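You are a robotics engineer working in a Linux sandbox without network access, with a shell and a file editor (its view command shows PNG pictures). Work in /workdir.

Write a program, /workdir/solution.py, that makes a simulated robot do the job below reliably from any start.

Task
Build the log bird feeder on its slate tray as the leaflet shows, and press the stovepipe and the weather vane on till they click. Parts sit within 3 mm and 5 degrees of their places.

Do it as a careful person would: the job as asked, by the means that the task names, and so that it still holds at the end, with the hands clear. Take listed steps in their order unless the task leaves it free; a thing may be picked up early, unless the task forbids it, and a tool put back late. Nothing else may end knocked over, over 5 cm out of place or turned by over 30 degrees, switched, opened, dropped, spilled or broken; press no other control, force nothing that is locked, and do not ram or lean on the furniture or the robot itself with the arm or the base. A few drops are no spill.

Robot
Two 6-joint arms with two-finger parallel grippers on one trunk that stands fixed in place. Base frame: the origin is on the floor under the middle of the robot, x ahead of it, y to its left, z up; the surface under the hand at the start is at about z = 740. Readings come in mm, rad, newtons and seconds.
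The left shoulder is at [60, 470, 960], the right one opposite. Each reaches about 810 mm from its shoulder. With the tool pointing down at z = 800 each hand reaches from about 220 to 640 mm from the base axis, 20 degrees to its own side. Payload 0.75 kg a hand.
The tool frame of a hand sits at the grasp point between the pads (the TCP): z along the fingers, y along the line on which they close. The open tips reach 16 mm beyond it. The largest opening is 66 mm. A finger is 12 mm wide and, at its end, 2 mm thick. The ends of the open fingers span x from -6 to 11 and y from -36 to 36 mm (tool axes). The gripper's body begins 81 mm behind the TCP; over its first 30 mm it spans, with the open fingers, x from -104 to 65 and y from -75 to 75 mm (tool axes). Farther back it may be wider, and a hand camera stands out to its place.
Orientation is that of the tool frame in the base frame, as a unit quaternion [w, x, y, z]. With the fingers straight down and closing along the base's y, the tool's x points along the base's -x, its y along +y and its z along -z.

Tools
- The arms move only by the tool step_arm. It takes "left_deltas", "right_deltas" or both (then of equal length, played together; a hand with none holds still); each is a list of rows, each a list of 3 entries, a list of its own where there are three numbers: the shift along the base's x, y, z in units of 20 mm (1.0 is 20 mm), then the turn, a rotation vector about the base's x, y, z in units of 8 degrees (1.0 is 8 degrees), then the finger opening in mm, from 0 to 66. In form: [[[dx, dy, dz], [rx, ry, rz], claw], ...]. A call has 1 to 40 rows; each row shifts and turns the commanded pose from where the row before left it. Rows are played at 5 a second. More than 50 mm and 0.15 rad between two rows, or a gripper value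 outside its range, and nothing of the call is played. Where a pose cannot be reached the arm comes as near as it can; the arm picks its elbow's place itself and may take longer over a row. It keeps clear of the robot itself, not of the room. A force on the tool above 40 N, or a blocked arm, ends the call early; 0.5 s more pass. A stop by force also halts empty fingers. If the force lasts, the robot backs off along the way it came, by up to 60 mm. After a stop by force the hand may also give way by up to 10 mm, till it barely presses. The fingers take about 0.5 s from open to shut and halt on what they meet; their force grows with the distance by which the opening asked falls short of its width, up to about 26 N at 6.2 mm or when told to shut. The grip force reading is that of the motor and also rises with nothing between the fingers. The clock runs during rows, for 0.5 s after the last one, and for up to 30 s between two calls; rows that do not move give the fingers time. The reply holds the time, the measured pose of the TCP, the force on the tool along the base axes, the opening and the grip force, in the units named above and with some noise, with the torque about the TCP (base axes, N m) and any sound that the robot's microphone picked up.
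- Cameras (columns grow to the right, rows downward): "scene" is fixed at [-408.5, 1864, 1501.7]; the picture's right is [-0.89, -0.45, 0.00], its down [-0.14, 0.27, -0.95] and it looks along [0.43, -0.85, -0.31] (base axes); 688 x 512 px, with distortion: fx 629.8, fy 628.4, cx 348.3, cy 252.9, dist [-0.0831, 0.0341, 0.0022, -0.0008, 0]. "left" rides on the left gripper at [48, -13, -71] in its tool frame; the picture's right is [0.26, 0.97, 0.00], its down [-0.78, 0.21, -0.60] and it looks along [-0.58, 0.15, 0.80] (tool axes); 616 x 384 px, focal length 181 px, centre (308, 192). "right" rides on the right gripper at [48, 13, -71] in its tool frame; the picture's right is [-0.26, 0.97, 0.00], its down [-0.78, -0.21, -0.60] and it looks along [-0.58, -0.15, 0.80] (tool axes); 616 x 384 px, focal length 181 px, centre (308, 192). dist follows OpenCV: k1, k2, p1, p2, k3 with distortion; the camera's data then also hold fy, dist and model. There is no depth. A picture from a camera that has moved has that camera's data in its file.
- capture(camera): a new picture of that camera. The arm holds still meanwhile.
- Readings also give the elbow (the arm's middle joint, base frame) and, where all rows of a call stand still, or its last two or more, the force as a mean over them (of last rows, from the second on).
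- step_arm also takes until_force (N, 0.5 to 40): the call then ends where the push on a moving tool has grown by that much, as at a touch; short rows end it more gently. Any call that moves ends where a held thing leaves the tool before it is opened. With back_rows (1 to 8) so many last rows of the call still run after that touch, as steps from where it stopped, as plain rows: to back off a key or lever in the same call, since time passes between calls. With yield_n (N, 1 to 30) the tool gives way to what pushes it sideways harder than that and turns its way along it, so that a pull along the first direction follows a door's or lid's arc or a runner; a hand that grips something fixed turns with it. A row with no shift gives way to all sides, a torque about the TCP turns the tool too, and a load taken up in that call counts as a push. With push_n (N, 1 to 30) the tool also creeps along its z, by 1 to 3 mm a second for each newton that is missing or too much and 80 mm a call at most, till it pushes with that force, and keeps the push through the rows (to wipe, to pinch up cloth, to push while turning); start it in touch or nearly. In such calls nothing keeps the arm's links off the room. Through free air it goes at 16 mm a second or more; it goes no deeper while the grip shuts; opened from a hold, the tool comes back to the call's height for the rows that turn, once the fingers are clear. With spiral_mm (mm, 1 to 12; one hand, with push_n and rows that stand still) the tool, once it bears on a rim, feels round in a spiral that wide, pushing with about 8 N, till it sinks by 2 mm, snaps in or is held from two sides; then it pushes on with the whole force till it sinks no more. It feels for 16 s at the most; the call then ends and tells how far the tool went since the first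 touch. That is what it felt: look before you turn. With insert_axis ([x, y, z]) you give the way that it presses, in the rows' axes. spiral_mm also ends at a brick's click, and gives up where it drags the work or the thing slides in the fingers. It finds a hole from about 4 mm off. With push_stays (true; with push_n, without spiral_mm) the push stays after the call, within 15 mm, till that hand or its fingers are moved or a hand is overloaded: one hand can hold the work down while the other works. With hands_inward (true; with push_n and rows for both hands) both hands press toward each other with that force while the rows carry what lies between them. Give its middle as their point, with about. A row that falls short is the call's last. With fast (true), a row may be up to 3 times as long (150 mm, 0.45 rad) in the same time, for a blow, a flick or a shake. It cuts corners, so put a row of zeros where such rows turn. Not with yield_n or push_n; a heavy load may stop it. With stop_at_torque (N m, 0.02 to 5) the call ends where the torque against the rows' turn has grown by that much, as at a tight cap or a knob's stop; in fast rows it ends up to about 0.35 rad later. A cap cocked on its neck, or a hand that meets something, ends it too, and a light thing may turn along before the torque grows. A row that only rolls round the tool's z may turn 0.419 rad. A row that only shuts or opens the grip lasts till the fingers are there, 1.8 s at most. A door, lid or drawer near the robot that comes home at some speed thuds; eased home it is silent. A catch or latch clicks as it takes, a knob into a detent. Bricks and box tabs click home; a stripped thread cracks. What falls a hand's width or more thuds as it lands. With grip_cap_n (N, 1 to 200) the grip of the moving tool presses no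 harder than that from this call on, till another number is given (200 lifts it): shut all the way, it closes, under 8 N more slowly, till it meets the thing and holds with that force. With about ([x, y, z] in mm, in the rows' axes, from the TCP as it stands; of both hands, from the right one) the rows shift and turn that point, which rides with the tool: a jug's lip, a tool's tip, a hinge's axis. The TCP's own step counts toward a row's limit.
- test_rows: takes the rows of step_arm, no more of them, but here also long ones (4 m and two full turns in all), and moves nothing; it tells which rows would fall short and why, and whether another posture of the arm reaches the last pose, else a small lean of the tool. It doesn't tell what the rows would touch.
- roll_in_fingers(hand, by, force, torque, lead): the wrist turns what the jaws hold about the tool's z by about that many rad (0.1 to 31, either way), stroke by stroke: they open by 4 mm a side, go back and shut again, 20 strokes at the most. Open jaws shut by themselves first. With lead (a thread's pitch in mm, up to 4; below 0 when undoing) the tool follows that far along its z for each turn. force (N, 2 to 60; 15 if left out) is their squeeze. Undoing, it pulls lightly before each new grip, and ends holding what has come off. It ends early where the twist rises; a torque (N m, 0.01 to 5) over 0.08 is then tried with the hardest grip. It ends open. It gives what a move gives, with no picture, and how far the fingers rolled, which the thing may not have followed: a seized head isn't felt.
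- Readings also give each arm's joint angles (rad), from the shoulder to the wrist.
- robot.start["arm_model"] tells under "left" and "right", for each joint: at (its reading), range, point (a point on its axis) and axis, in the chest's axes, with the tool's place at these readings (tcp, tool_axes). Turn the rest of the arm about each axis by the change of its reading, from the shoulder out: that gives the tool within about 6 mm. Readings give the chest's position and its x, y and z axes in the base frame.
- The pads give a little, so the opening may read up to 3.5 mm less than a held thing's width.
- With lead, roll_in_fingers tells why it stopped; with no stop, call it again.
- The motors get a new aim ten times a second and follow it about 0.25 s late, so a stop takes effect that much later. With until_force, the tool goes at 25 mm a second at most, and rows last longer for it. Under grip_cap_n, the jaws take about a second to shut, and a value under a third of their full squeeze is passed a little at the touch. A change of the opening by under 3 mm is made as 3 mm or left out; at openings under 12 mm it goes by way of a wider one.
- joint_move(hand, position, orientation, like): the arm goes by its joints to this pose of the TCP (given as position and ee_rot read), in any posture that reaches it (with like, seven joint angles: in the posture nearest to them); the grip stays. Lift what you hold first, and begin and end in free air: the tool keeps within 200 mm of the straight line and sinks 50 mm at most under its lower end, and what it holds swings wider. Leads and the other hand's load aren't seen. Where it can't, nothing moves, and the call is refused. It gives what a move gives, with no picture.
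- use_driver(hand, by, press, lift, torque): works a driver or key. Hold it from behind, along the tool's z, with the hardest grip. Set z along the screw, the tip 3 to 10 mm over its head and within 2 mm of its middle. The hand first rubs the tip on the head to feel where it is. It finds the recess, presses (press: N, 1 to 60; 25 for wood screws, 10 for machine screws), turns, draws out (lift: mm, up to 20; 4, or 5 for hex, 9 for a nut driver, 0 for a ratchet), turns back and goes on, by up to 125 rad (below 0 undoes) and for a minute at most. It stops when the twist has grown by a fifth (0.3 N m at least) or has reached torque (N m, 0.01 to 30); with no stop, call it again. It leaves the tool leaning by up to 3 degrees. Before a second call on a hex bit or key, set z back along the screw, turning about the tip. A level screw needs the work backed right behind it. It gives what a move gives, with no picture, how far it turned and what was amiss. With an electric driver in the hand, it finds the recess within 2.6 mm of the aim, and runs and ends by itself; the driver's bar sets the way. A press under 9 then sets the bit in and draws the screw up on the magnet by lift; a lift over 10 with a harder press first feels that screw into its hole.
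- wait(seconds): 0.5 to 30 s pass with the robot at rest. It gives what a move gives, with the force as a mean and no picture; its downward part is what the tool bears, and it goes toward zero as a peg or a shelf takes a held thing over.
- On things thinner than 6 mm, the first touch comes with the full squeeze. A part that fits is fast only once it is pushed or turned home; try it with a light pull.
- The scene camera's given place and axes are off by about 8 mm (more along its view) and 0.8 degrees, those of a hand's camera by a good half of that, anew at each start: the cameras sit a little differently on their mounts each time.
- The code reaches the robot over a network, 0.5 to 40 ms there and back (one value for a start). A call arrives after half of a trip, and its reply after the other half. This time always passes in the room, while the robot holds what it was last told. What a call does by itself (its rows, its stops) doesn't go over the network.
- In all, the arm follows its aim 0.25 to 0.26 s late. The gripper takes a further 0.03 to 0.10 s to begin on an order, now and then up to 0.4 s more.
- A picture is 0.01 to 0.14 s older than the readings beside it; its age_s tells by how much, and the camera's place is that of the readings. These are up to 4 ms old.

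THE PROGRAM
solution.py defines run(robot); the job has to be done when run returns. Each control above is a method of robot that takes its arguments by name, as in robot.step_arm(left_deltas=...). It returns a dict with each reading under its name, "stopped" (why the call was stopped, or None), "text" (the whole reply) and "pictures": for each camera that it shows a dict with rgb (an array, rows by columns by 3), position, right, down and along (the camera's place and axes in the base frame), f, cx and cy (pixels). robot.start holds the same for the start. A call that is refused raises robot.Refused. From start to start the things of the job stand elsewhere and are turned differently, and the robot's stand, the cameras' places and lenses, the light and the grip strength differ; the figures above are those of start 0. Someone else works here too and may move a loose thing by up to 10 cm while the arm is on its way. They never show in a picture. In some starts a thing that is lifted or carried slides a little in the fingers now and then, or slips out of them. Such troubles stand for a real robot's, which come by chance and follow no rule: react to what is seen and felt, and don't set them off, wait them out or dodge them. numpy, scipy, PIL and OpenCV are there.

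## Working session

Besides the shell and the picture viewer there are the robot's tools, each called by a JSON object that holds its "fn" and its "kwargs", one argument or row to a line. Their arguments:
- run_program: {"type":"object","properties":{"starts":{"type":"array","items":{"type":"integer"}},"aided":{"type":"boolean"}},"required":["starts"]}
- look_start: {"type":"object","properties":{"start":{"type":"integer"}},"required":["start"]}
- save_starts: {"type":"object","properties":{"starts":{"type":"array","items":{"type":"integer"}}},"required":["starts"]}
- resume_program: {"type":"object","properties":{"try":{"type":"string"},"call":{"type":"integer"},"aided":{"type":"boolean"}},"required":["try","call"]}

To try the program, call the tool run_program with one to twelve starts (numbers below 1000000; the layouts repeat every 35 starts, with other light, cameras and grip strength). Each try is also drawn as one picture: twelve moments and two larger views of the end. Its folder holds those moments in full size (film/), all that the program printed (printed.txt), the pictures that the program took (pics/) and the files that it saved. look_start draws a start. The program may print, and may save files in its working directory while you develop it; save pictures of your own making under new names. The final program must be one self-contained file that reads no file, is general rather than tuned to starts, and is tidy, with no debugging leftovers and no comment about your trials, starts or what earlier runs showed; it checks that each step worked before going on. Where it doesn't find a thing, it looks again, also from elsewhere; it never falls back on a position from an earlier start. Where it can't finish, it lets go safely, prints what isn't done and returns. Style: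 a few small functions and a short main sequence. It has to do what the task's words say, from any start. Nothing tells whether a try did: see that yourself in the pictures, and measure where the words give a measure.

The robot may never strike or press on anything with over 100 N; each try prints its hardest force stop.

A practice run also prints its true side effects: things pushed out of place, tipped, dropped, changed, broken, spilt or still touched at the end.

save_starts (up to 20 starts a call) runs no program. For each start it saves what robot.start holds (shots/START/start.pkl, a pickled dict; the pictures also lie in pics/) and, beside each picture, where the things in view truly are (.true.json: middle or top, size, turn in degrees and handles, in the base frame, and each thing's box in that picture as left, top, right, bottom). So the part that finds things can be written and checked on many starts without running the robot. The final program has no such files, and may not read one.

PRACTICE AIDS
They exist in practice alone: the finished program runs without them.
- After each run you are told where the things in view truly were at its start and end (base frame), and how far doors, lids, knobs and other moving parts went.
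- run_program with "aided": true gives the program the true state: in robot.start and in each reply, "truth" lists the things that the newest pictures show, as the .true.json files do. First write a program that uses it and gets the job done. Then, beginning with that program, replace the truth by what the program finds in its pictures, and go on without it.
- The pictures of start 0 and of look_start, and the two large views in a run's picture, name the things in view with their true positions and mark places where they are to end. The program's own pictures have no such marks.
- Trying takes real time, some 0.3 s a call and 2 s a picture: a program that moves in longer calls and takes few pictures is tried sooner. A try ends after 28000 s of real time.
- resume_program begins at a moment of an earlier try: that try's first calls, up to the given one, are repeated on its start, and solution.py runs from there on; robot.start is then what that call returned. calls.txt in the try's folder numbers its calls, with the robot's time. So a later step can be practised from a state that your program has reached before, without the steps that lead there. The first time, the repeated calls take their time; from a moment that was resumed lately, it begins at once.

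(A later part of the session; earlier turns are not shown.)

View /tmp/s0.png

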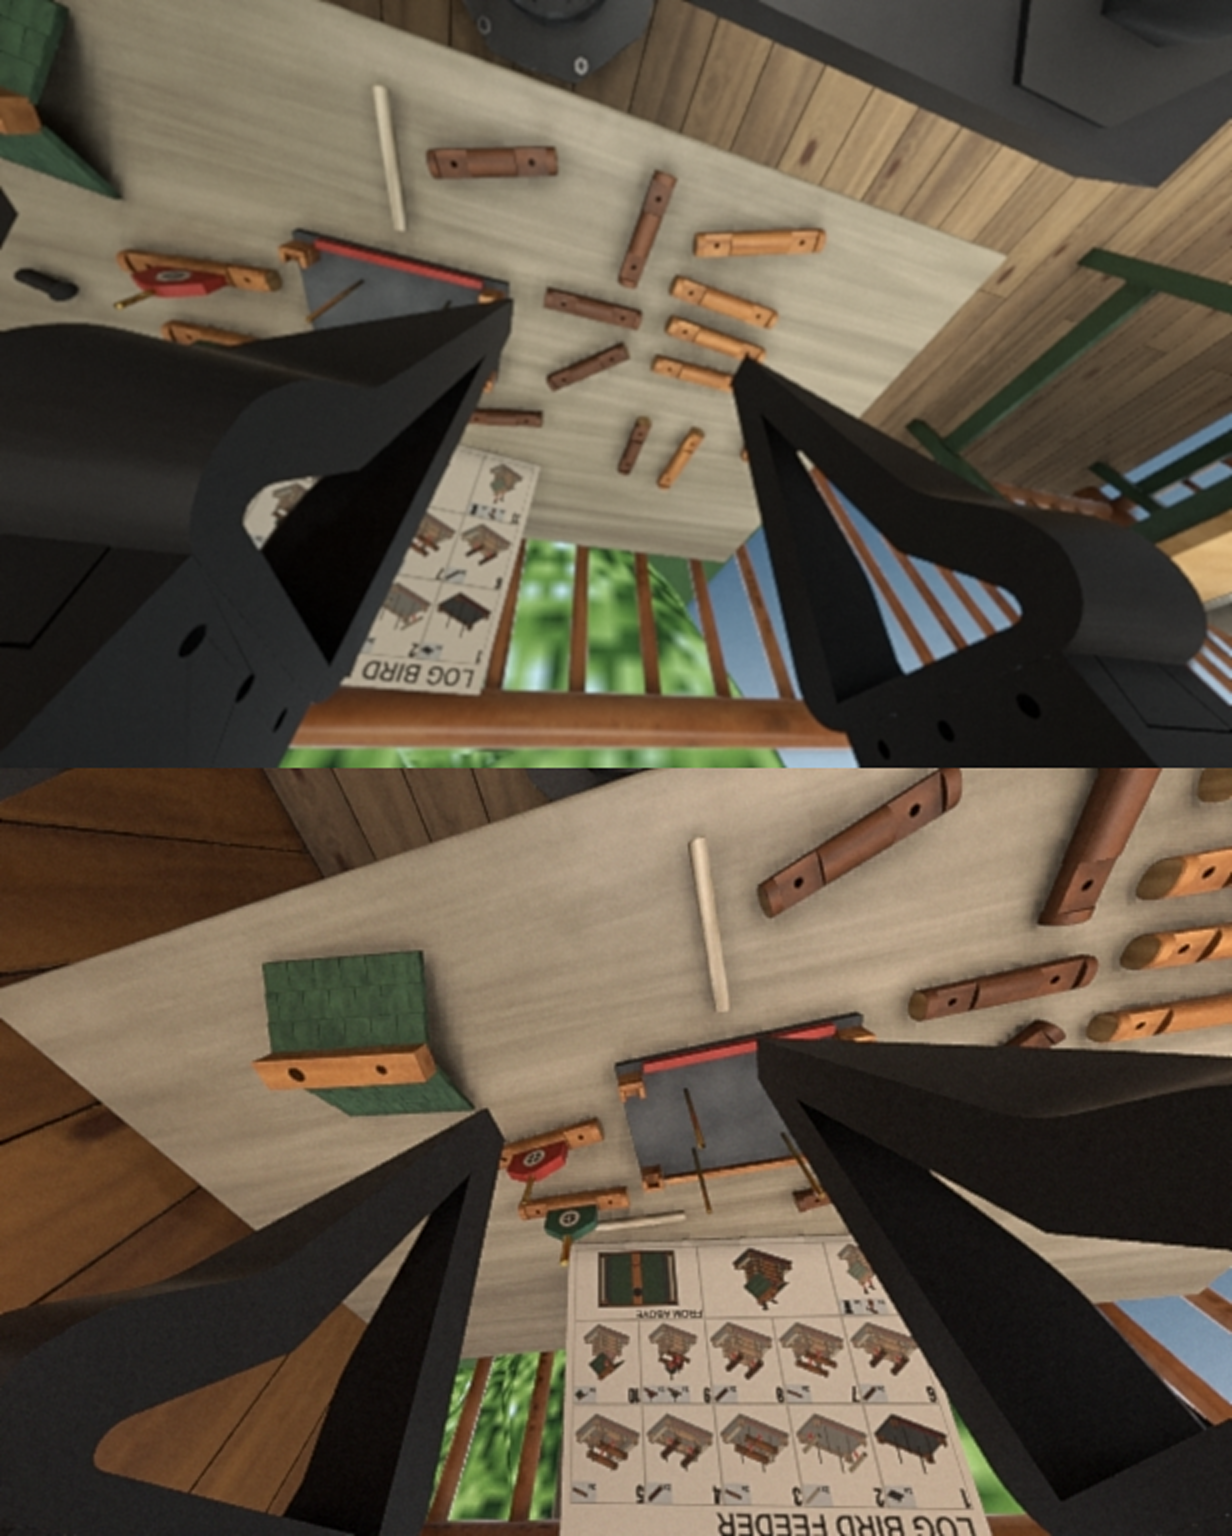

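View /tmp/s2.png

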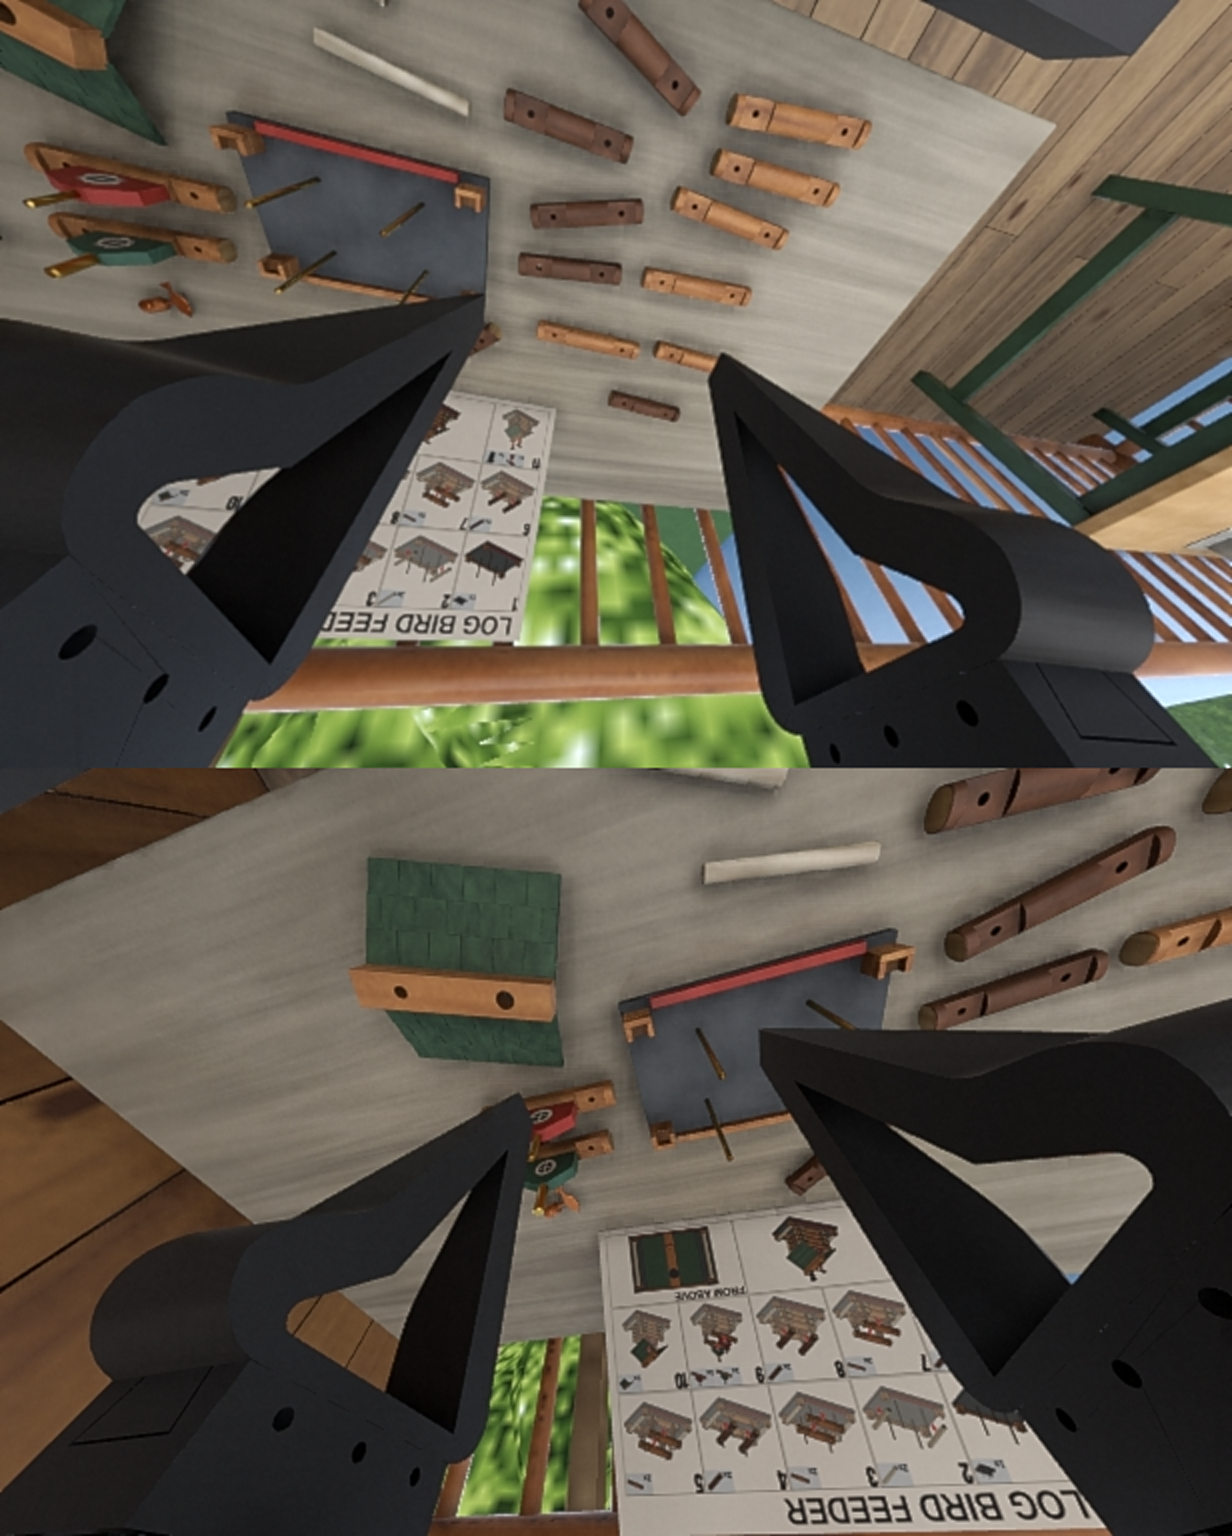

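```bash
mkdir -p /workdir/dev; cd /workdir; cat > solution.py <<'EOF'
import numpy as np, pickle, os, time
from scipy.spatial.transform import Rotation as Rot
def quatR(q): return Rot.from_quat([q[1],q[2],q[3],q[0]]).as_matrix()
DOWN=np.diag([-1.,1,-1])
def Rz(d): return Rot.from_euler('z',d,degrees=True).as_matrix()
def Ry(d): return Rot.from_euler('y',d,degrees=True).as_matrix()
class Arm:
    def __init__(s,robot,side):
        s.robot=robot;s.side=side;s.r=robot.start
        s.p=np.array(s.r[side+'_position']);s.R=quatR(s.r[side+'_ee_rot']);s.g=66
    def go(s,p,R,g=None,step=30,still=2,**kw):
        if g is not None:s.g=g
        d=np.array(p,float)-s.p; w=Rot.from_matrix(R@s.R.T).as_rotvec()
        n=int(max(1,np.ceil(np.linalg.norm(d)/step),np.ceil(np.linalg.norm(w)/0.12)))
        rows=[[list(d/n/20),list(np.degrees(w)/n/8),s.g]]*n+[[[0,0,0],[0,0,0],s.g]]*still
        t=time.time()
        s.r=s.robot.step_arm(**{s.side+'_deltas':rows},**kw)
        s.p=np.array(p,float);s.R=R
        print('go',s.side,p,'err',np.round(np.array(s.r[s.side+'_position'])-s.p,1),np.round(np.degrees(Rot.from_matrix(quatR(s.r[s.side+'_ee_rot'])@R.T).as_rotvec()),2),s.r['stopped'],list(s.r.get('pictures',{})),round(time.time()-t,2))
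        return s.r
def run(robot):
    print(os.getcwd(),os.listdir('.'),os.path.exists('/workdir/dev'),os.cpu_count())
    print([a for a in dir(robot) if not a.startswith('_')])
    R=Arm(robot,'right');L=Arm(robot,'left')
    L.go([300,350,1050],DOWN)
    r=R.go([560,-60,950],Ry(-35)@DOWN)
    print(r['text'])
    t=time.time();r=robot.capture(camera='right');print(time.time()-t,r['text'],r.keys())
    for p in [[640,-60,930],[640,-140,930],[640,20,930]]:
        R.go(p,Ry(-45)@DOWN)
        robot.capture(camera='right')
    robot.capture(camera='scene')
EOF
python3 -c "
import pickle,numpy as np
d=pickle.load(open('shots/0/start.pkl','rb'))
p=d['pictures']['right']
def ray(p,u,v,z):
    r=p['along']+p['right']*(u-p['cx'])/p['f']+p['down']*(v-p['cy'])/p['f']
    return p['position']+r*(z-p['position'][2])/r[2]
print(ray(p,285,238,740),ray(p,425,232,740))
p=d['pictures']['left']
print(ray(p,269,232,740))
"
```

```text
[ 674.04750128 -229.19459596  740.        ] [742.49508799 146.6007014  740.        ]
[733.17309851 166.98078695 740.        ]
```

{"fn": "run_program", "kwargs": {
  "starts": [0]
}}

```text
start 0: the program ran to its end; ended at 9 s after 10 calls; force stops 0; side effects: none; picture: runs/004_start0/film.png
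truly, at the start (base frame, mm): birch perch middle [348.0, -11.0, 746.0], turned -175.0 degrees; birch perch middle [645.0, -123.0, 746.0], turned -91.0 degrees; long log middle [316.0, 353.0, 752.0], turned -72.0 degrees; long log middle [388.0, 350.0, 752.0], turned -94.0 degrees; short log middle [340.0, 234.0, 752.0], turned 178.0 degrees; short log middle [319.0, 80.0, 752.0], turned 108.0 degrees; long log middle [437.0, 363.0, 752.0], turned -95.0 degrees; long log middle [491.0, 365.0, 752.0], turned -92.0 degrees; short log middle [436.0, 204.0, 752.0], turned -90.0 degrees; short log middle [518.0, 217.0, 752.0], turned -47.0 degrees; long log middle [562.0, 489.0, 752.0], turned -159.0 degrees; long log middle [657.0, 404.0, 752.0], turned -3.0 degrees; short log middle [647.0, 322.0, 752.0], turned -179.0 degrees; short log middle [634.0, 120.0, 752.0], turned 101.0 degrees; red gable middle [504.0, -202.0, 789.0], turned -83.0 degrees; green gable middle [593.0, -194.0, 789.0], turned -91.0 degrees
truly, at the end (base frame, mm): birch perch middle [348.0, -11.0, 746.0], turned -175.0 degrees; birch perch middle [645.0, -123.0, 746.0], turned -91.0 degrees; long log middle [316.0, 353.0, 752.0], turned -72.0 degrees; long log middle [388.0, 350.0, 752.0], turned -94.0 degrees; short log middle [340.0, 234.0, 752.0], turned 178.0 degrees; short log middle [319.0, 80.0, 752.0], turned 108.0 degrees; long log middle [437.0, 363.0, 752.0], turned -95.0 degrees; long log middle [491.0, 365.0, 752.0], turned -92.0 degrees; short log middle [436.0, 204.0, 752.0], turned -90.0 degrees; short log middle [518.0, 217.0, 752.0], turned -47.0 degrees; long log middle [562.0, 489.0, 752.0], turned -159.0 degrees; long log middle [657.0, 404.0, 752.0], turned -3.0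 degrees; short log middle [647.0, 322.0, 752.0], turned -179.0 degrees; short log middle [634.0, 120.0, 752.0], turned 101.0 degrees; red gable middle [504.0, -202.0, 789.0], turned -83.0 degrees; green gable middle [593.0, -194.0, 789.0], turned -91.0 degrees
/workdir/runs/004_start0 ['.link', 'solution.py', 'printed.txt', 'pics'] True 2
['Refused', 'start']
go left [300, 350, 1050] err [ 0.9 -0.1  1.2] [-0.11  0.46  0.23] None [] 0.98
go right [560, -60, 950] err [-5.4 -0.6  1.9] [-0.06  0.31  0.58] None [] 1.11
time: 4.7
left_position: [300.6, 350.2, 1050.9]
left_ee_rot: [-0.004, -0.002, 1.0, -0.001]
left_force: [7.0, -4.1, 4.0]
left_mean force: [7.51, -4.71, 3.96]
left_ft_torque: [0.12, 0.17, 0.05]
left_finger_gap: 66.1
left_finger_force: 0.0
left_joint angles: [0.459, -0.293, 0.0, 1.909, 0.005, 1.531, 0.461]
left_elbow: [34.0, 483.1, 1263.9]
right_position: [554.6, -60.6, 951.9]
right_ee_rot: [0.298, -0.005, 0.954, 0.001]
right_force: [-13.6, -13.4, -2.2]
right_mean force: [-12.77, -13.34, -1.89]
right_ft_torque: [-0.14, 0.19, -0.11]
right_finger_gap: 66.1
right_finger_force: 0.0
right_joint angles: [0.82, 0.812, 0.0, 0.785, -0.469, 1.147, 0.916]
right_elbow: [236.0, -281.2, 1123.2]
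right joints allow a turn about the tool's z of: [2.094, -3.84]
chest position: [-0.0, 0.1, 959.9]
chest axes: [[1.0, 0.0, 0.0], [0.0, 1.0, 0.0], [0.0, 0.0, 1.0]]
0.7585480213165283 taken dict_keys(['stopped', 'text', 'taken', 'pictures'])
go right [640, -60, 930] err [-5.3 -0.9 -0.7] [0.12 0.59 0.92] None [] 0.76
go right [640, -140, 930] err [ -3.2  -1.5 -27.2] [-1.06  2.08  1.05] None [] 0.7
go right [640, 20, 930] err [ -0.9 -86.2  -4.3] [-0.18  0.33  0.42] None [] 0.66
```

```bash
cd /workdir; ls -la runs/004_start0 runs/004_start0/pics; cat runs/004_start0/calls.txt; python3 -c "
import cv2,numpy as np,glob
fs=sorted(glob.glob('runs/004_start0/pics/*right.png'))
print(fs)
a=[cv2.imread(f)[::-1,::-1] for f in fs[-4:]]
cv2.imwrite('/tmp/a.png',cv2.resize(np.vstack(a[:2]),None,fx=2,fy=2,interpolation=cv2.INTER_CUBIC))
cv2.imwrite('/tmp/b.png',cv2.resize(np.vstack(a[2:]),None,fx=2,fy=2,interpolation=cv2.INTER_CUBIC))
"
```

```text
runs/004_start0:
total 1184
drwxr-xr-x 4 agent agent    4096 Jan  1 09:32 .
drwxr-xr-x 4 agent agent    4096 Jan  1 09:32 ..
-rw-r--r-- 1 agent agent     166 Jan  1  1970 calls.txt
drwxr-xr-x 2 agent agent    4096 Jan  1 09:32 film
-rw-r--r-- 1 agent agent 1181407 Jan  1  1970 film.png
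drwxr-xr-x 2 agent agent    4096 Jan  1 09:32 pics
-rw-r--r-- 1 agent agent    1425 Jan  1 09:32 printed.txt
-rw-r--r-- 1 agent agent    1736 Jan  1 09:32 solution.py

runs/004_start0/pics:
total 3128
drwxr-xr-x 2 agent agent   4096 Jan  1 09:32 .
drwxr-xr-x 4 agent agent   4096 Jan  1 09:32 ..
-rw-r--r-- 1 agent agent    195 Jan  1  1970 000_left.json
-rw-r--r-- 1 agent agent 311935 Jan  1  1970 000_left.png
-rw-r--r-- 1 agent agent    197 Jan  1  1970 000_right.json
-rw-r--r-- 1 agent agent 353229 Jan  1  1970 000_right.png
-rw-r--r-- 1 agent agent    278 Jan  1  1970 000_scene.json
-rw-r--r-- 1 agent agent 532380 Jan  1  1970 000_scene.png
-rw-r--r-- 1 agent agent    196 Jan  1  1970 003_right.json
-rw-r--r-- 1 agent agent 351608 Jan  1  1970 003_right.png
-rw-r--r-- 1 agent agent    196 Jan  1  1970 006_right.json
-rw-r--r-- 1 agent agent 355665 Jan  1  1970 006_right.png
-rw-r--r-- 1 agent agent    196 Jan  1  1970 008_right.json
-rw-r--r-- 1 agent agent 352210 Jan  1  1970 008_right.png
-rw-r--r-- 1 agent agent    193 Jan  1  1970 010_right.json
-rw-r--r-- 1 agent agent 359535 Jan  1  1970 010_right.png
-rw-r--r-- 1 agent agent    278 Jan  1  1970 011_scene.json
-rw-r--r-- 1 agent agent 532756 Jan  1  1970 011_scene.png
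1 2.1 s step_arm
2 4.7 s step_arm
3 4.7 s capture
4 6.4 s step_arm
5 6.4 s capture
6 8.0 s step_arm
7 8.0 s capture
8 9.4 s step_arm
9 9.4 s capture
10 9.4 s capture
['runs/004_start0/pics/000_right.png', 'runs/004_start0/pics/003_right.png', 'runs/004_start0/pics/006_right.png', 'runs/004_start0/pics/008_right.png', 'runs/004_start0/pics/010_right.png']
```

View /tmp/a.png

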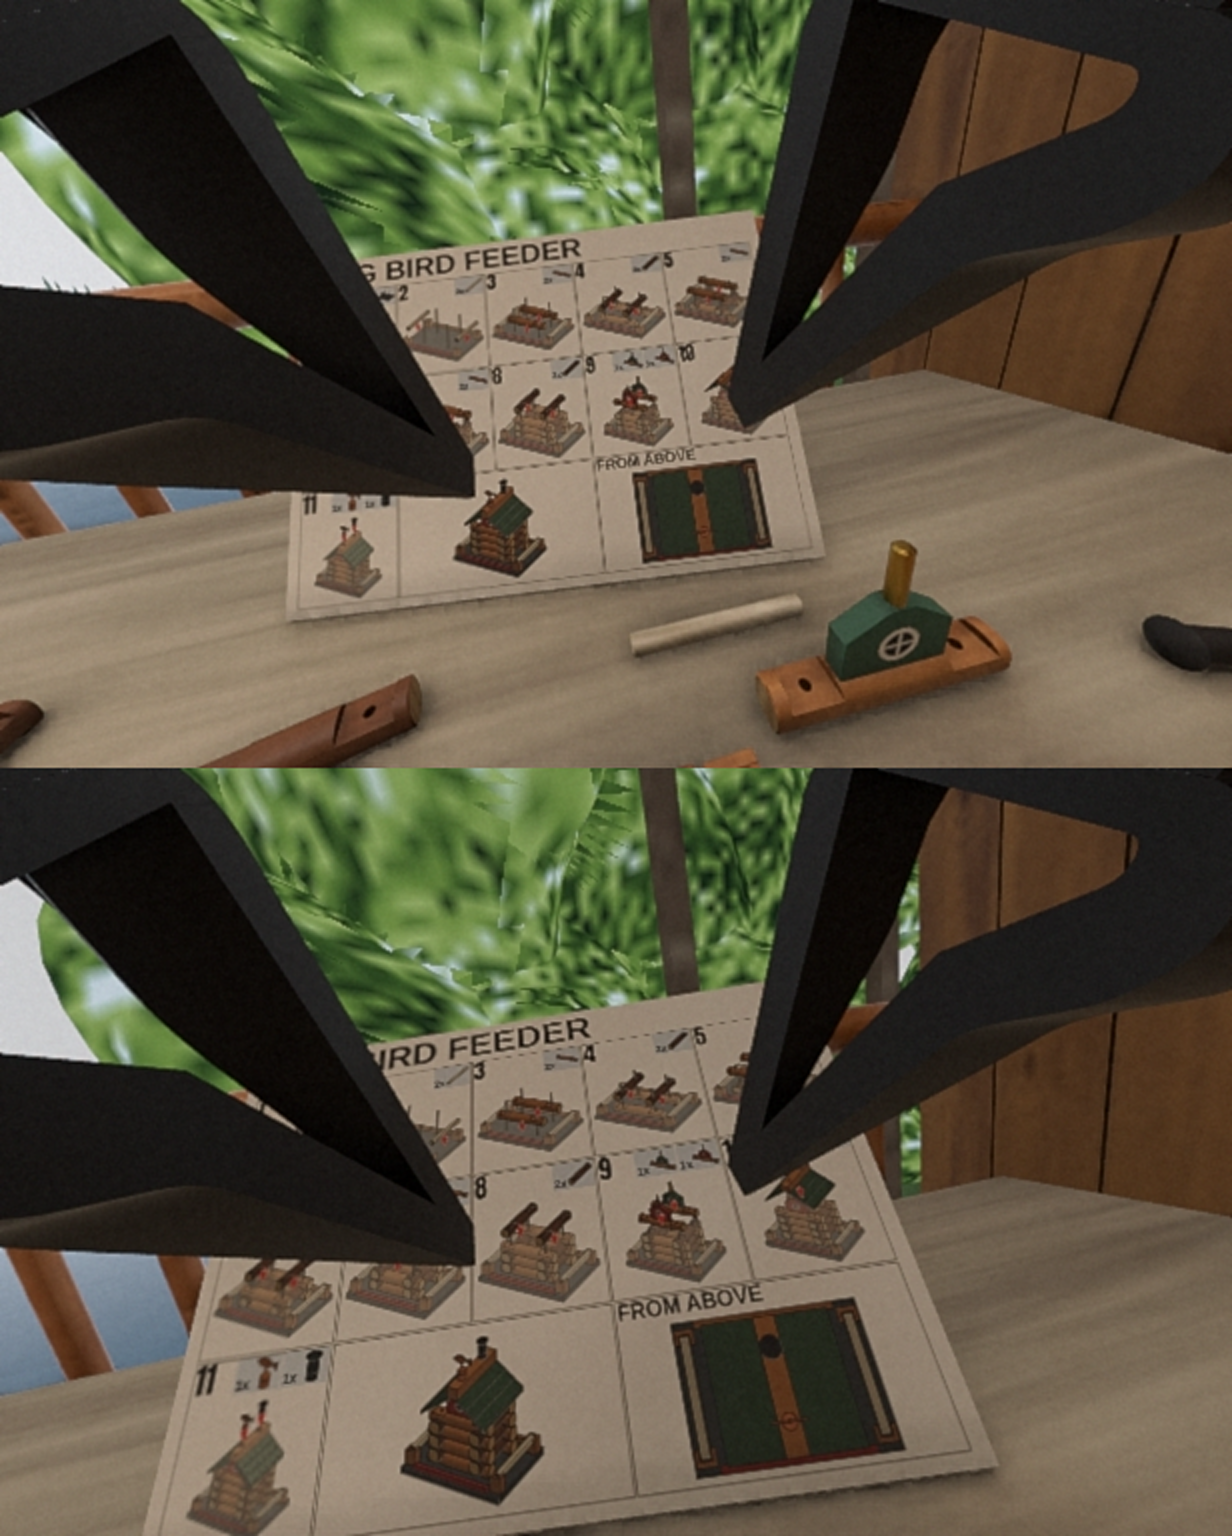

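View /workdir/runs/004_start0/film.png

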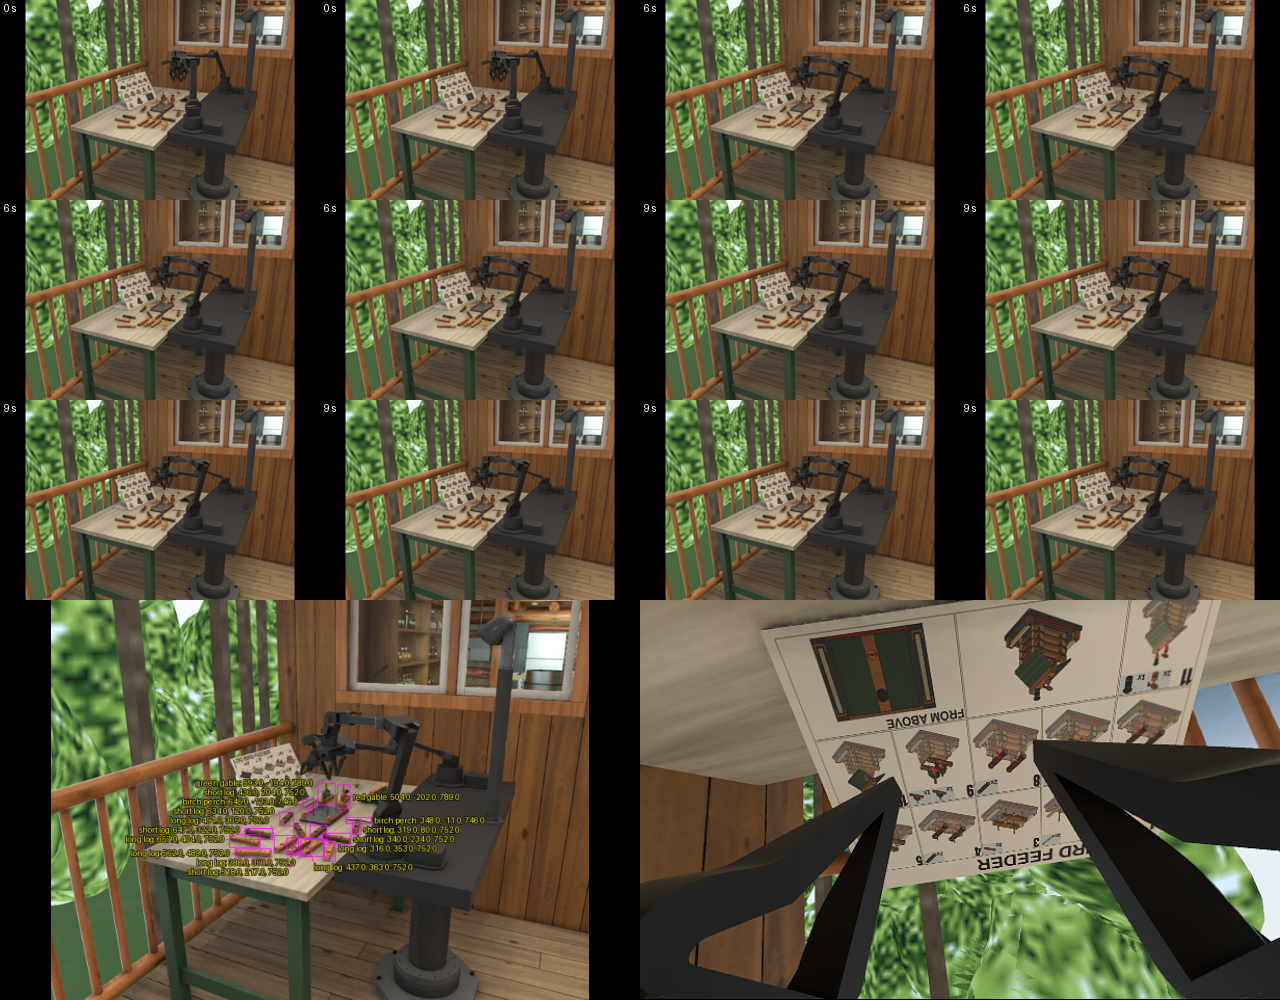

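```bash
cd /workdir; python3 -c "
import cv2,numpy as np,glob
a=cv2.imread('runs/004_start0/pics/006_right.png')[::-1,::-1]
c=a[130:384,60:510]
c=np.clip(c.astype(float)*1.6,0,255).astype(np.uint8)
cv2.imwrite('/tmp/a.png',cv2.resize(c,None,fx=3.5,fy=3.5,interpolation=cv2.INTER_CUBIC))
ims=[]
for s in range(35):
    a=cv2.imread(f'shots/{s}/pics/000_right.png')[::-1,::-1]
    ims.append(a[0:240,130:380])
rows=[np.hstack(ims[i*7:(i+1)*7]) for i in range(5)]
cv2.imwrite('/tmp/b.png',np.vstack(rows))
"
```

```text
(no output)
```

View /tmp/a.png

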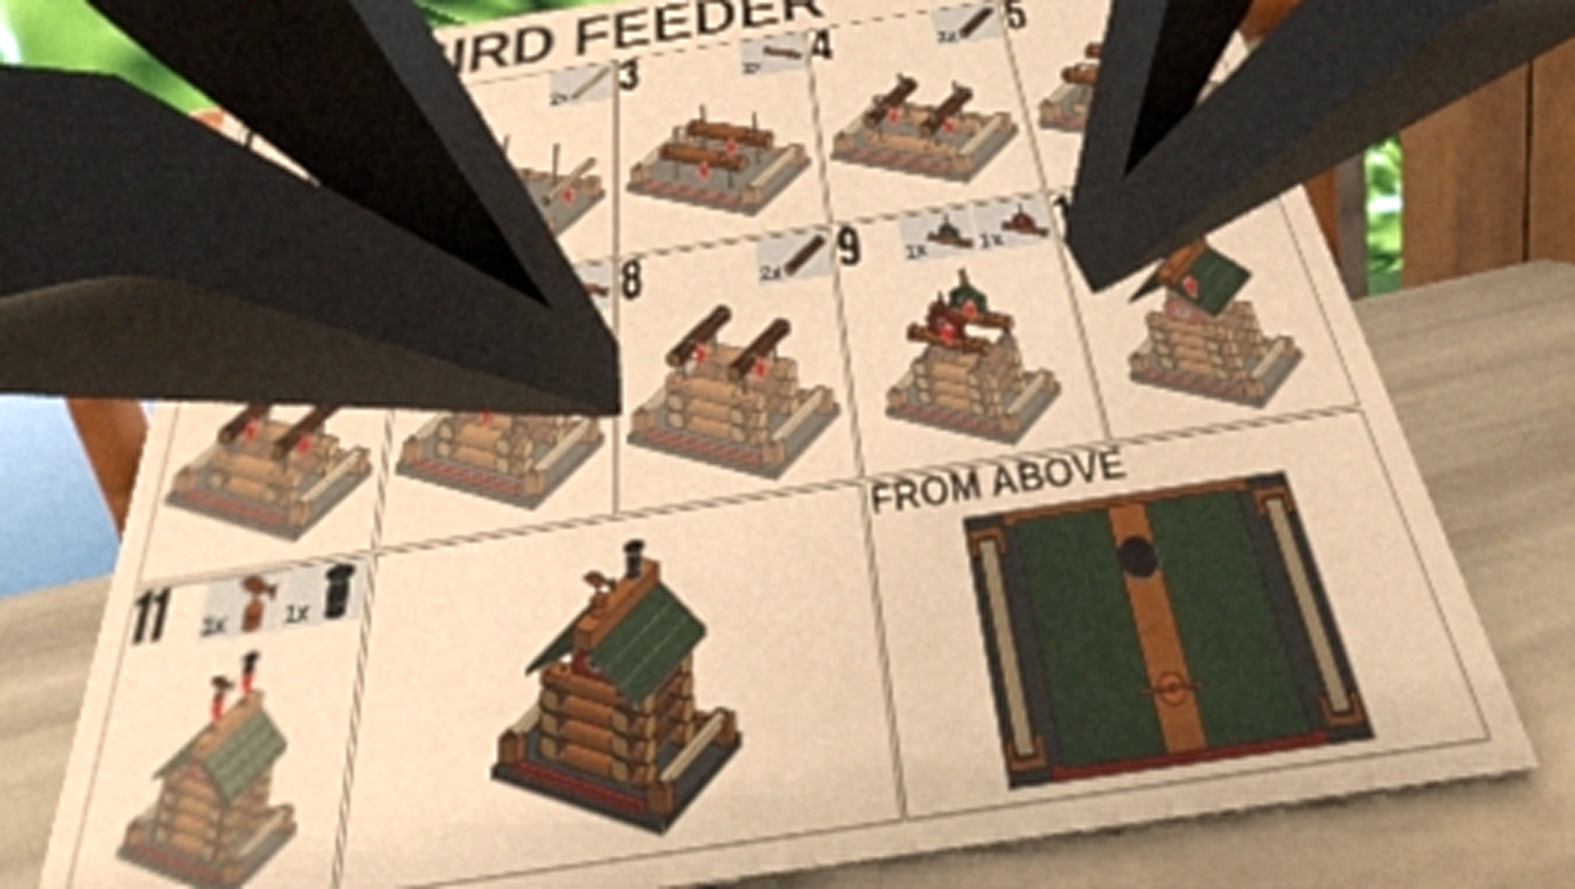

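View /tmp/b.png

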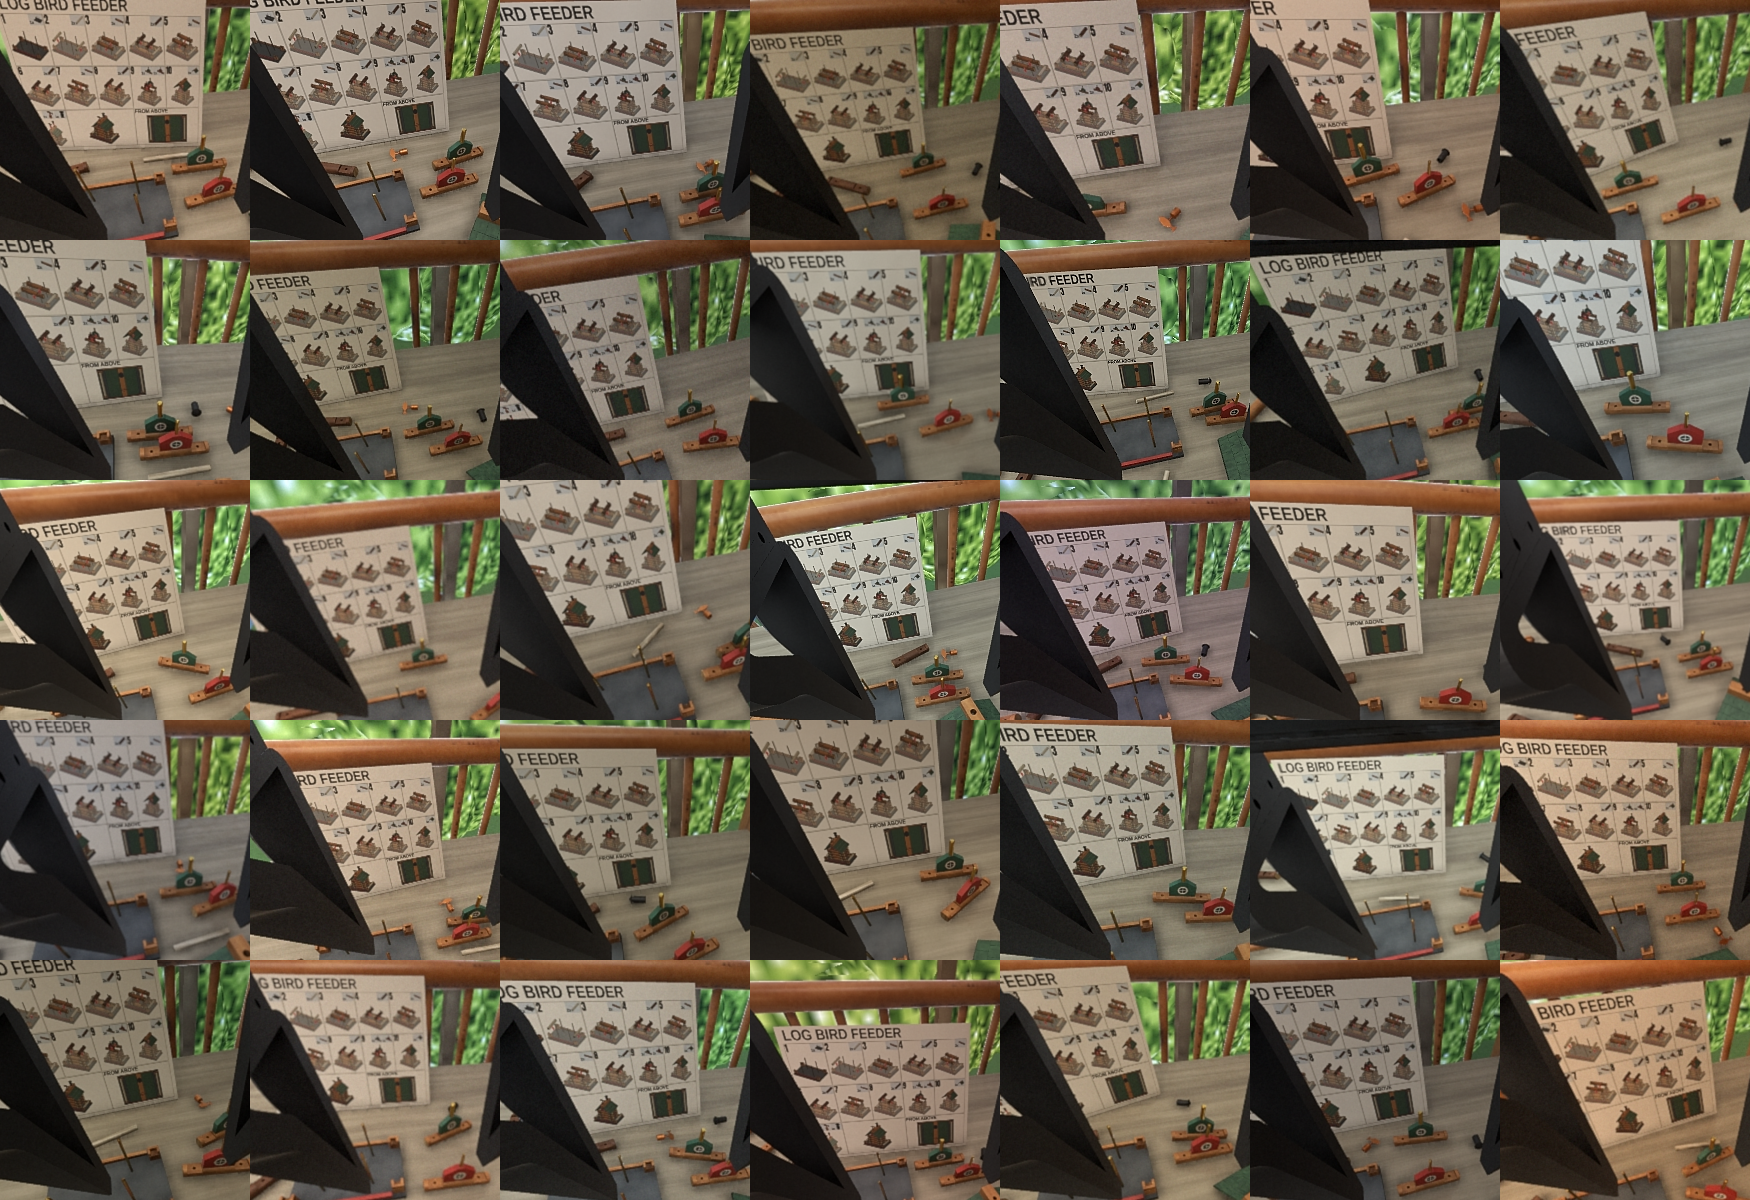

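```bash
cd /workdir; cat > dev/lib0.py <<'EOF'
import numpy as np, pickle, os, time
from scipy.spatial.transform import Rotation as Rot
def quatR(q): return Rot.from_quat([q[1],q[2],q[3],q[0]]).as_matrix()
DOWN=np.diag([-1.,1,-1])
def Rz(d): return Rot.from_euler('z',d,degrees=True).as_matrix()
def Ry(d): return Rot.from_euler('y',d,degrees=True).as_matrix()
def Rx(d): return Rot.from_euler('x',d,degrees=True).as_matrix()
LOG=[]
class Arm:
    def __init__(s,robot,side):
        s.robot=robot;s.side=side;s.r=robot.start
        s.p=np.array(s.r[side+'_position']);s.R=quatR(s.r[side+'_ee_rot']);s.g=66
    def go(s,p,R,g=None,step=30,still=2,**kw):
        if g is not None:s.g=g
        d=np.array(p,float)-s.p; w=Rot.from_matrix(R@s.R.T).as_rotvec()
        n=int(max(1,np.ceil(np.linalg.norm(d)/step),np.ceil(np.linalg.norm(w)/0.12)))
        rows=[[list(d/n/20),list(np.degrees(w)/n/8),s.g]]*n+[[[0,0,0],[0,0,0],s.g]]*still
        t=time.time()
        s.r=s.robot.step_arm(**{s.side+'_deltas':rows},**kw)
        s.p=np.array(p,float);s.R=R
        print('go',s.side,np.round(p,1),'err',np.round(np.array(s.r[s.side+'_position'])-s.p,1),np.round(np.degrees(Rot.from_matrix(quatR(s.r[s.side+'_ee_rot'])@R.T).as_rotvec()),2),s.r['stopped'],s.r[s.side+'_force'],s.r[s.side+'_finger_gap'],round(time.time()-t,2))
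        return s.r
    def shot(s,tag=''):
        r=s.robot.capture(camera=s.side)
        LOG.append(dict(tag=tag,side=s.side,pic=r['pictures'][s.side],read=s.r,truth=r.get('truth'),cmd=(s.p,s.R)))
        return r
    def look(s,target,dist,az,el,tag='',off=12):
        # el: angle of the view from the vertical; az: heading of the view
        R=Rz(az)@Ry(off-el)@DOWN
        v=Rz(az)@Ry(-el)@np.array([0,0,-1.])
        cam=np.array(target)-v*dist
        p=cam-R@np.array([48,-13 if s.side=='left' else 13,-71])
        s.go(p,R)
        return s.shot(tag)
def save(): pickle.dump(LOG,open('log.pkl','wb'))
EOF
cat > solution.py <<'EOF'
import sys; sys.path.insert(0,'/workdir/dev')
from lib0 import *
def run(robot):
    R=Arm(robot,'right');L=Arm(robot,'left')
    L.go([300,350,1050],DOWN)
    r=R.look([400,-300,740],330,0,10,'ov')
    print([t for t in r['truth']] if isinstance(r['truth'],list) else r['truth'])
    r=R.look([480,-30,740],260,30,25,'tray')
    print([t for t in r['truth'] if 'log' not in t['name']] if isinstance(r['truth'],list) else r['truth'])
    r=R.look([560,-330,740],200,0,10,'pipe')
    print([t for t in r['truth'] if 'log' not in t['name']] if isinstance(r['truth'],list) else r['truth'])
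    print(robot.test_rows(right_deltas=[[list((np.array([480,0,800])-R.p)/20),[0,0,0],66]]))
    save()
EOF
```

```text
(no output)
```

{"fn": "run_program", "kwargs": {
  "starts": [0],
  "aided": true
}}

```text
start 0: the program ran to its end; ended at 11 s after 8 calls; force stops 0; side effects: none; picture: runs/005_start0/film.png
truly, at the start (base frame, mm): birch perch middle [348.0, -11.0, 746.0], turned -175.0 degrees; birch perch middle [645.0, -123.0, 746.0], turned -91.0 degrees; long log middle [316.0, 353.0, 752.0], turned -72.0 degrees; long log middle [388.0, 350.0, 752.0], turned -94.0 degrees; short log middle [340.0, 234.0, 752.0], turned 178.0 degrees; short log middle [319.0, 80.0, 752.0], turned 108.0 degrees; long log middle [437.0, 363.0, 752.0], turned -95.0 degrees; long log middle [491.0, 365.0, 752.0], turned -92.0 degrees; short log middle [436.0, 204.0, 752.0], turned -90.0 degrees; short log middle [518.0, 217.0, 752.0], turned -47.0 degrees; long log middle [562.0, 489.0, 752.0], turned -159.0 degrees; long log middle [657.0, 404.0, 752.0], turned -3.0 degrees; short log middle [647.0, 322.0, 752.0], turned -179.0 degrees; short log middle [634.0, 120.0, 752.0], turned 101.0 degrees; red gable middle [504.0, -202.0, 789.0], turned -83.0 degrees; green gable middle [593.0, -194.0, 789.0], turned -91.0 degrees
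truly, at the end (base frame, mm): birch perch middle [348.0, -11.0, 746.0], turned -175.0 degrees; birch perch middle [645.0, -123.0, 746.0], turned -91.0 degrees; long log middle [316.0, 353.0, 752.0], turned -72.0 degrees; long log middle [388.0, 350.0, 752.0], turned -94.0 degrees; short log middle [340.0, 234.0, 752.0], turned 178.0 degrees; short log middle [319.0, 80.0, 752.0], turned 108.0 degrees; long log middle [437.0, 363.0, 752.0], turned -95.0 degrees; long log middle [491.0, 365.0, 752.0], turned -92.0 degrees; short log middle [436.0, 204.0, 752.0], turned -90.0 degrees; short log middle [518.0, 217.0, 752.0], turned -47.0 degrees; long log middle [562.0, 489.0, 752.0], turned -159.0 degrees; long log middle [657.0, 404.0, 752.0], turned -3.0 degrees; short log middle [647.0, 322.0, 752.0], turned -179.0 degrees; short log middle [634.0, 120.0, 752.0], turned 101.0 degrees; red gable middle [504.0, -202.0, 789.0], turned -83.0 degrees; green gable middle [593.0, -194.0, 789.0], turned -91.0 degrees
ll short': 'row 1 (row 1: joint 2 at its end (1 is at the shoulder); short by 55.0 mm and 0.0 rad; no clear posture reaches the last pose from here; it does with the tool turned by [0.524, 0.0, -0.017] rad about the base axes)', 'truth': [{'name': 'birch perch', 'centre': [348.0, -11.0, 746.0], 'size': [116.0, 12.0, 12.0], 'yaw': -175.0, 'tilt': 0, 'foot_top_z': [740.0, 752.0]}, {'name': 'birch perch', 'centre': [645.0, -123.0, 746.0], 'size': [116.0, 12.0, 12.0], 'yaw': -91.0, 'tilt': 0, 'foot_top_z': [740.0, 752.0]}, {'name': 'long log', 'centre': [316.0, 353.0, 752.0], 'size': [134.0, 24.0, 24.0], 'yaw': -72.0, 'tilt': 0, 'foot_top_z': [740.0, 764.0]}, {'name': 'long log', 'centre': [388.0, 350.0, 752.0], 'size': [134.0, 24.0, 24.0], 'yaw': -94.0, 'tilt': 0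, 'foot_top_z': [740.0, 764.0]}, {'name': 'short log', 'centre': [340.0, 234.0, 752.0], 'size': [114.0, 24.0, 24.0], 'yaw': 178.0, 'tilt': 0, 'foot_top_z': [740.0, 764.0]}, {'name': 'short log', 'centre': [319.0, 80.0, 752.0], 'size': [114.0, 24.0, 24.0], 'yaw': 108.0, 'tilt': 0, 'foot_top_z': [740.0, 764.0]}, {'name': 'long log', 'centre': [437.0, 363.0, 752.0], 'size': [134.0, 24.0, 24.0], 'yaw': -95.0, 'tilt': 0, 'foot_top_z': [740.0, 764.0]}, {'name': 'long log', 'centre': [491.0, 365.0, 752.0], 'size': [134.0, 24.0, 24.0], 'yaw': -92.0, 'tilt': 0, 'foot_top_z': [740.0, 764.0]}, {'name': 'short log', 'centre': [436.0, 204.0, 752.0], 'size': [114.0, 24.0, 24.0], 'yaw': -90.0, 'tilt': 0, 'foot_top_z': [740.0, 764.0]}, {'name': 'short log', 'centre': [518.0, 217.0, 752.0], 'size': [114.0, 24.0, 24.0], 'yaw': -47.0, 'tilt': 0, 'foot_top_z': [740.0, 764.0]}, {'name': 'long log', 'centre': [562.0, 489.0, 752.0], 'size': [134.0, 24.0, 24.0], 'yaw': -159.0, 'tilt': 0, 'foot_top_z': [740.0, 764.0]}, {'name': 'long log', 'centre': [657.0, 404.0, 752.0], 'size': [134.0, 24.0, 24.0], 'yaw': -3.0, 'tilt': 0, 'foot_top_z': [740.0, 764.0]}, {'name': 'short log', 'centre': [647.0, 322.0, 752.0], 'size': [114.0, 24.0, 24.0], 'yaw': -179.0, 'tilt': 0, 'foot_top_z': [740.0, 764.0]}, {'name': 'short log', 'centre': [634.0, 120.0, 752.0], 'size': [114.0, 24.0, 24.0], 'yaw': 101.0, 'tilt': 0, 'foot_top_z': [740.0, 764.0]}, {'name': 'red gable', 'centre': [504.0, -202.0, 789.0], 'size': [134.0, 24.0, 99.0], 'yaw': -83.0, 'tilt': 0, 'foot_top_z': [740.0, 839.0]}, {'name': 'green gable', 'centre': [593.0, -194.0, 789.0], 'size': [134.0, 24.0, 99.0], 'yaw': -91.0, 'tilt': 0, 'foot_top_z': [740.0, 839.0]}], 'pictures': {}}
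```

```bash
cd /workdir; cut -c1-300 runs/005_start0/printed.txt; python3 -c "
import pickle,cv2,numpy as np
L=pickle.load(open('runs/005_start0/log.pkl','rb'))
for l in L: print([ (t['name'],t['centre'],t['size'],t['yaw']) for t in l['truth'] if 'log' not in t['name']],len(l['truth']))
a=[l['pic']['rgb'][::-1,::-1,::-1] for l in L]
cv2.imwrite('/tmp/a.png',cv2.resize(np.vstack([x[100:] for x in a]),None,fx=2,fy=2,interpolation=cv2.INTER_CUBIC))
"
```

```text
go left [ 300  350 1050] err [ 0.9 -0.6  0.5] [-0.11  0.46  0.11] None [7.5, -6.1, 4.7] 66.1 1.13
go right [ 388.2 -313.   992.4] err [-0.7  1.4 -1.5] [-0.    0.86 -0.23] None [10.8, 5.8, 2.2] 66.1 1.37
[{'name': 'birch perch', 'centre': [348.0, -11.0, 746.0], 'size': [116.0, 12.0, 12.0], 'yaw': -175.0, 'tilt': 0, 'foot_top_z': [740.0, 752.0]}, {'name': 'birch perch', 'centre': [645.0, -123.0, 746.0], 'size': [116.0, 12.0, 12.0], 'yaw': -91.0, 'tilt': 0, 'foot_top_z': [740.0, 752.0]}, {'name': 'lon
go right [445.7 -64.8 917.3] err [-0.9 -3.8  3.3] [ 0.44  0.52 -0.18] None [-9.8, -11.7, -0.7] 66.1 1.34
[{'name': 'birch perch', 'centre': [348.0, -11.0, 746.0], 'size': [116.0, 12.0, 12.0], 'yaw': -175.0, 'tilt': 0, 'foot_top_z': [740.0, 752.0]}, {'name': 'birch perch', 'centre': [645.0, -123.0, 746.0], 'size': [116.0, 12.0, 12.0], 'yaw': -91.0, 'tilt': 0, 'foot_top_z': [740.0, 752.0]}, {'name': 'red
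go right [ 570.8 -343.   864.3] err [-4.3 -0.9  5.3] [ 0.69 -0.05 -0.01] None [-16.9, -3.4, -0.8] 66.1 1.48
[{'name': 'birch perch', 'centre': [348.0, -11.0, 746.0], 'size': [116.0, 12.0, 12.0], 'yaw': -175.0, 'tilt': 0, 'foot_top_z': [740.0, 752.0]}, {'name': 'birch perch', 'centre': [645.0, -123.0, 746.0], 'size': [116.0, 12.0, 12.0], 'yaw': -91.0, 'tilt': 0, 'foot_top_z': [740.0, 752.0]}, {'name': 'red
{'stopped': None, 'text': 'right hand would fall short: row 1 (row 1: joint 2 at its end (1 is at the shoulder); short by 55.0 mm and 0.0 rad; no clear posture reaches the last pose from here; it does with the tool turned by [0.524, 0.0, -0.017] rad about the base axes)', 'right hand would fall shor
[('birch perch', [348.0, -11.0, 746.0], [116.0, 12.0, 12.0], -175.0), ('birch perch', [645.0, -123.0, 746.0], [116.0, 12.0, 12.0], -91.0), ('red gable', [504.0, -202.0, 789.0], [134.0, 24.0, 99.0], -83.0), ('green gable', [593.0, -194.0, 789.0], [134.0, 24.0, 99.0], -91.0)] 16
[('birch perch', [348.0, -11.0, 746.0], [116.0, 12.0, 12.0], -175.0), ('birch perch', [645.0, -123.0, 746.0], [116.0, 12.0, 12.0], -91.0), ('red gable', [504.0, -202.0, 789.0], [134.0, 24.0, 99.0], -83.0), ('green gable', [593.0, -194.0, 789.0], [134.0, 24.0, 99.0], -91.0)] 16
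[('birch perch', [348.0, -11.0, 746.0], [116.0, 12.0, 12.0], -175.0), ('birch perch', [645.0, -123.0, 746.0], [116.0, 12.0, 12.0], -91.0), ('red gable', [504.0, -202.0, 789.0], [134.0, 24.0, 99.0], -83.0), ('green gable', [593.0, -194.0, 789.0], [134.0, 24.0, 99.0], -91.0)] 16
```

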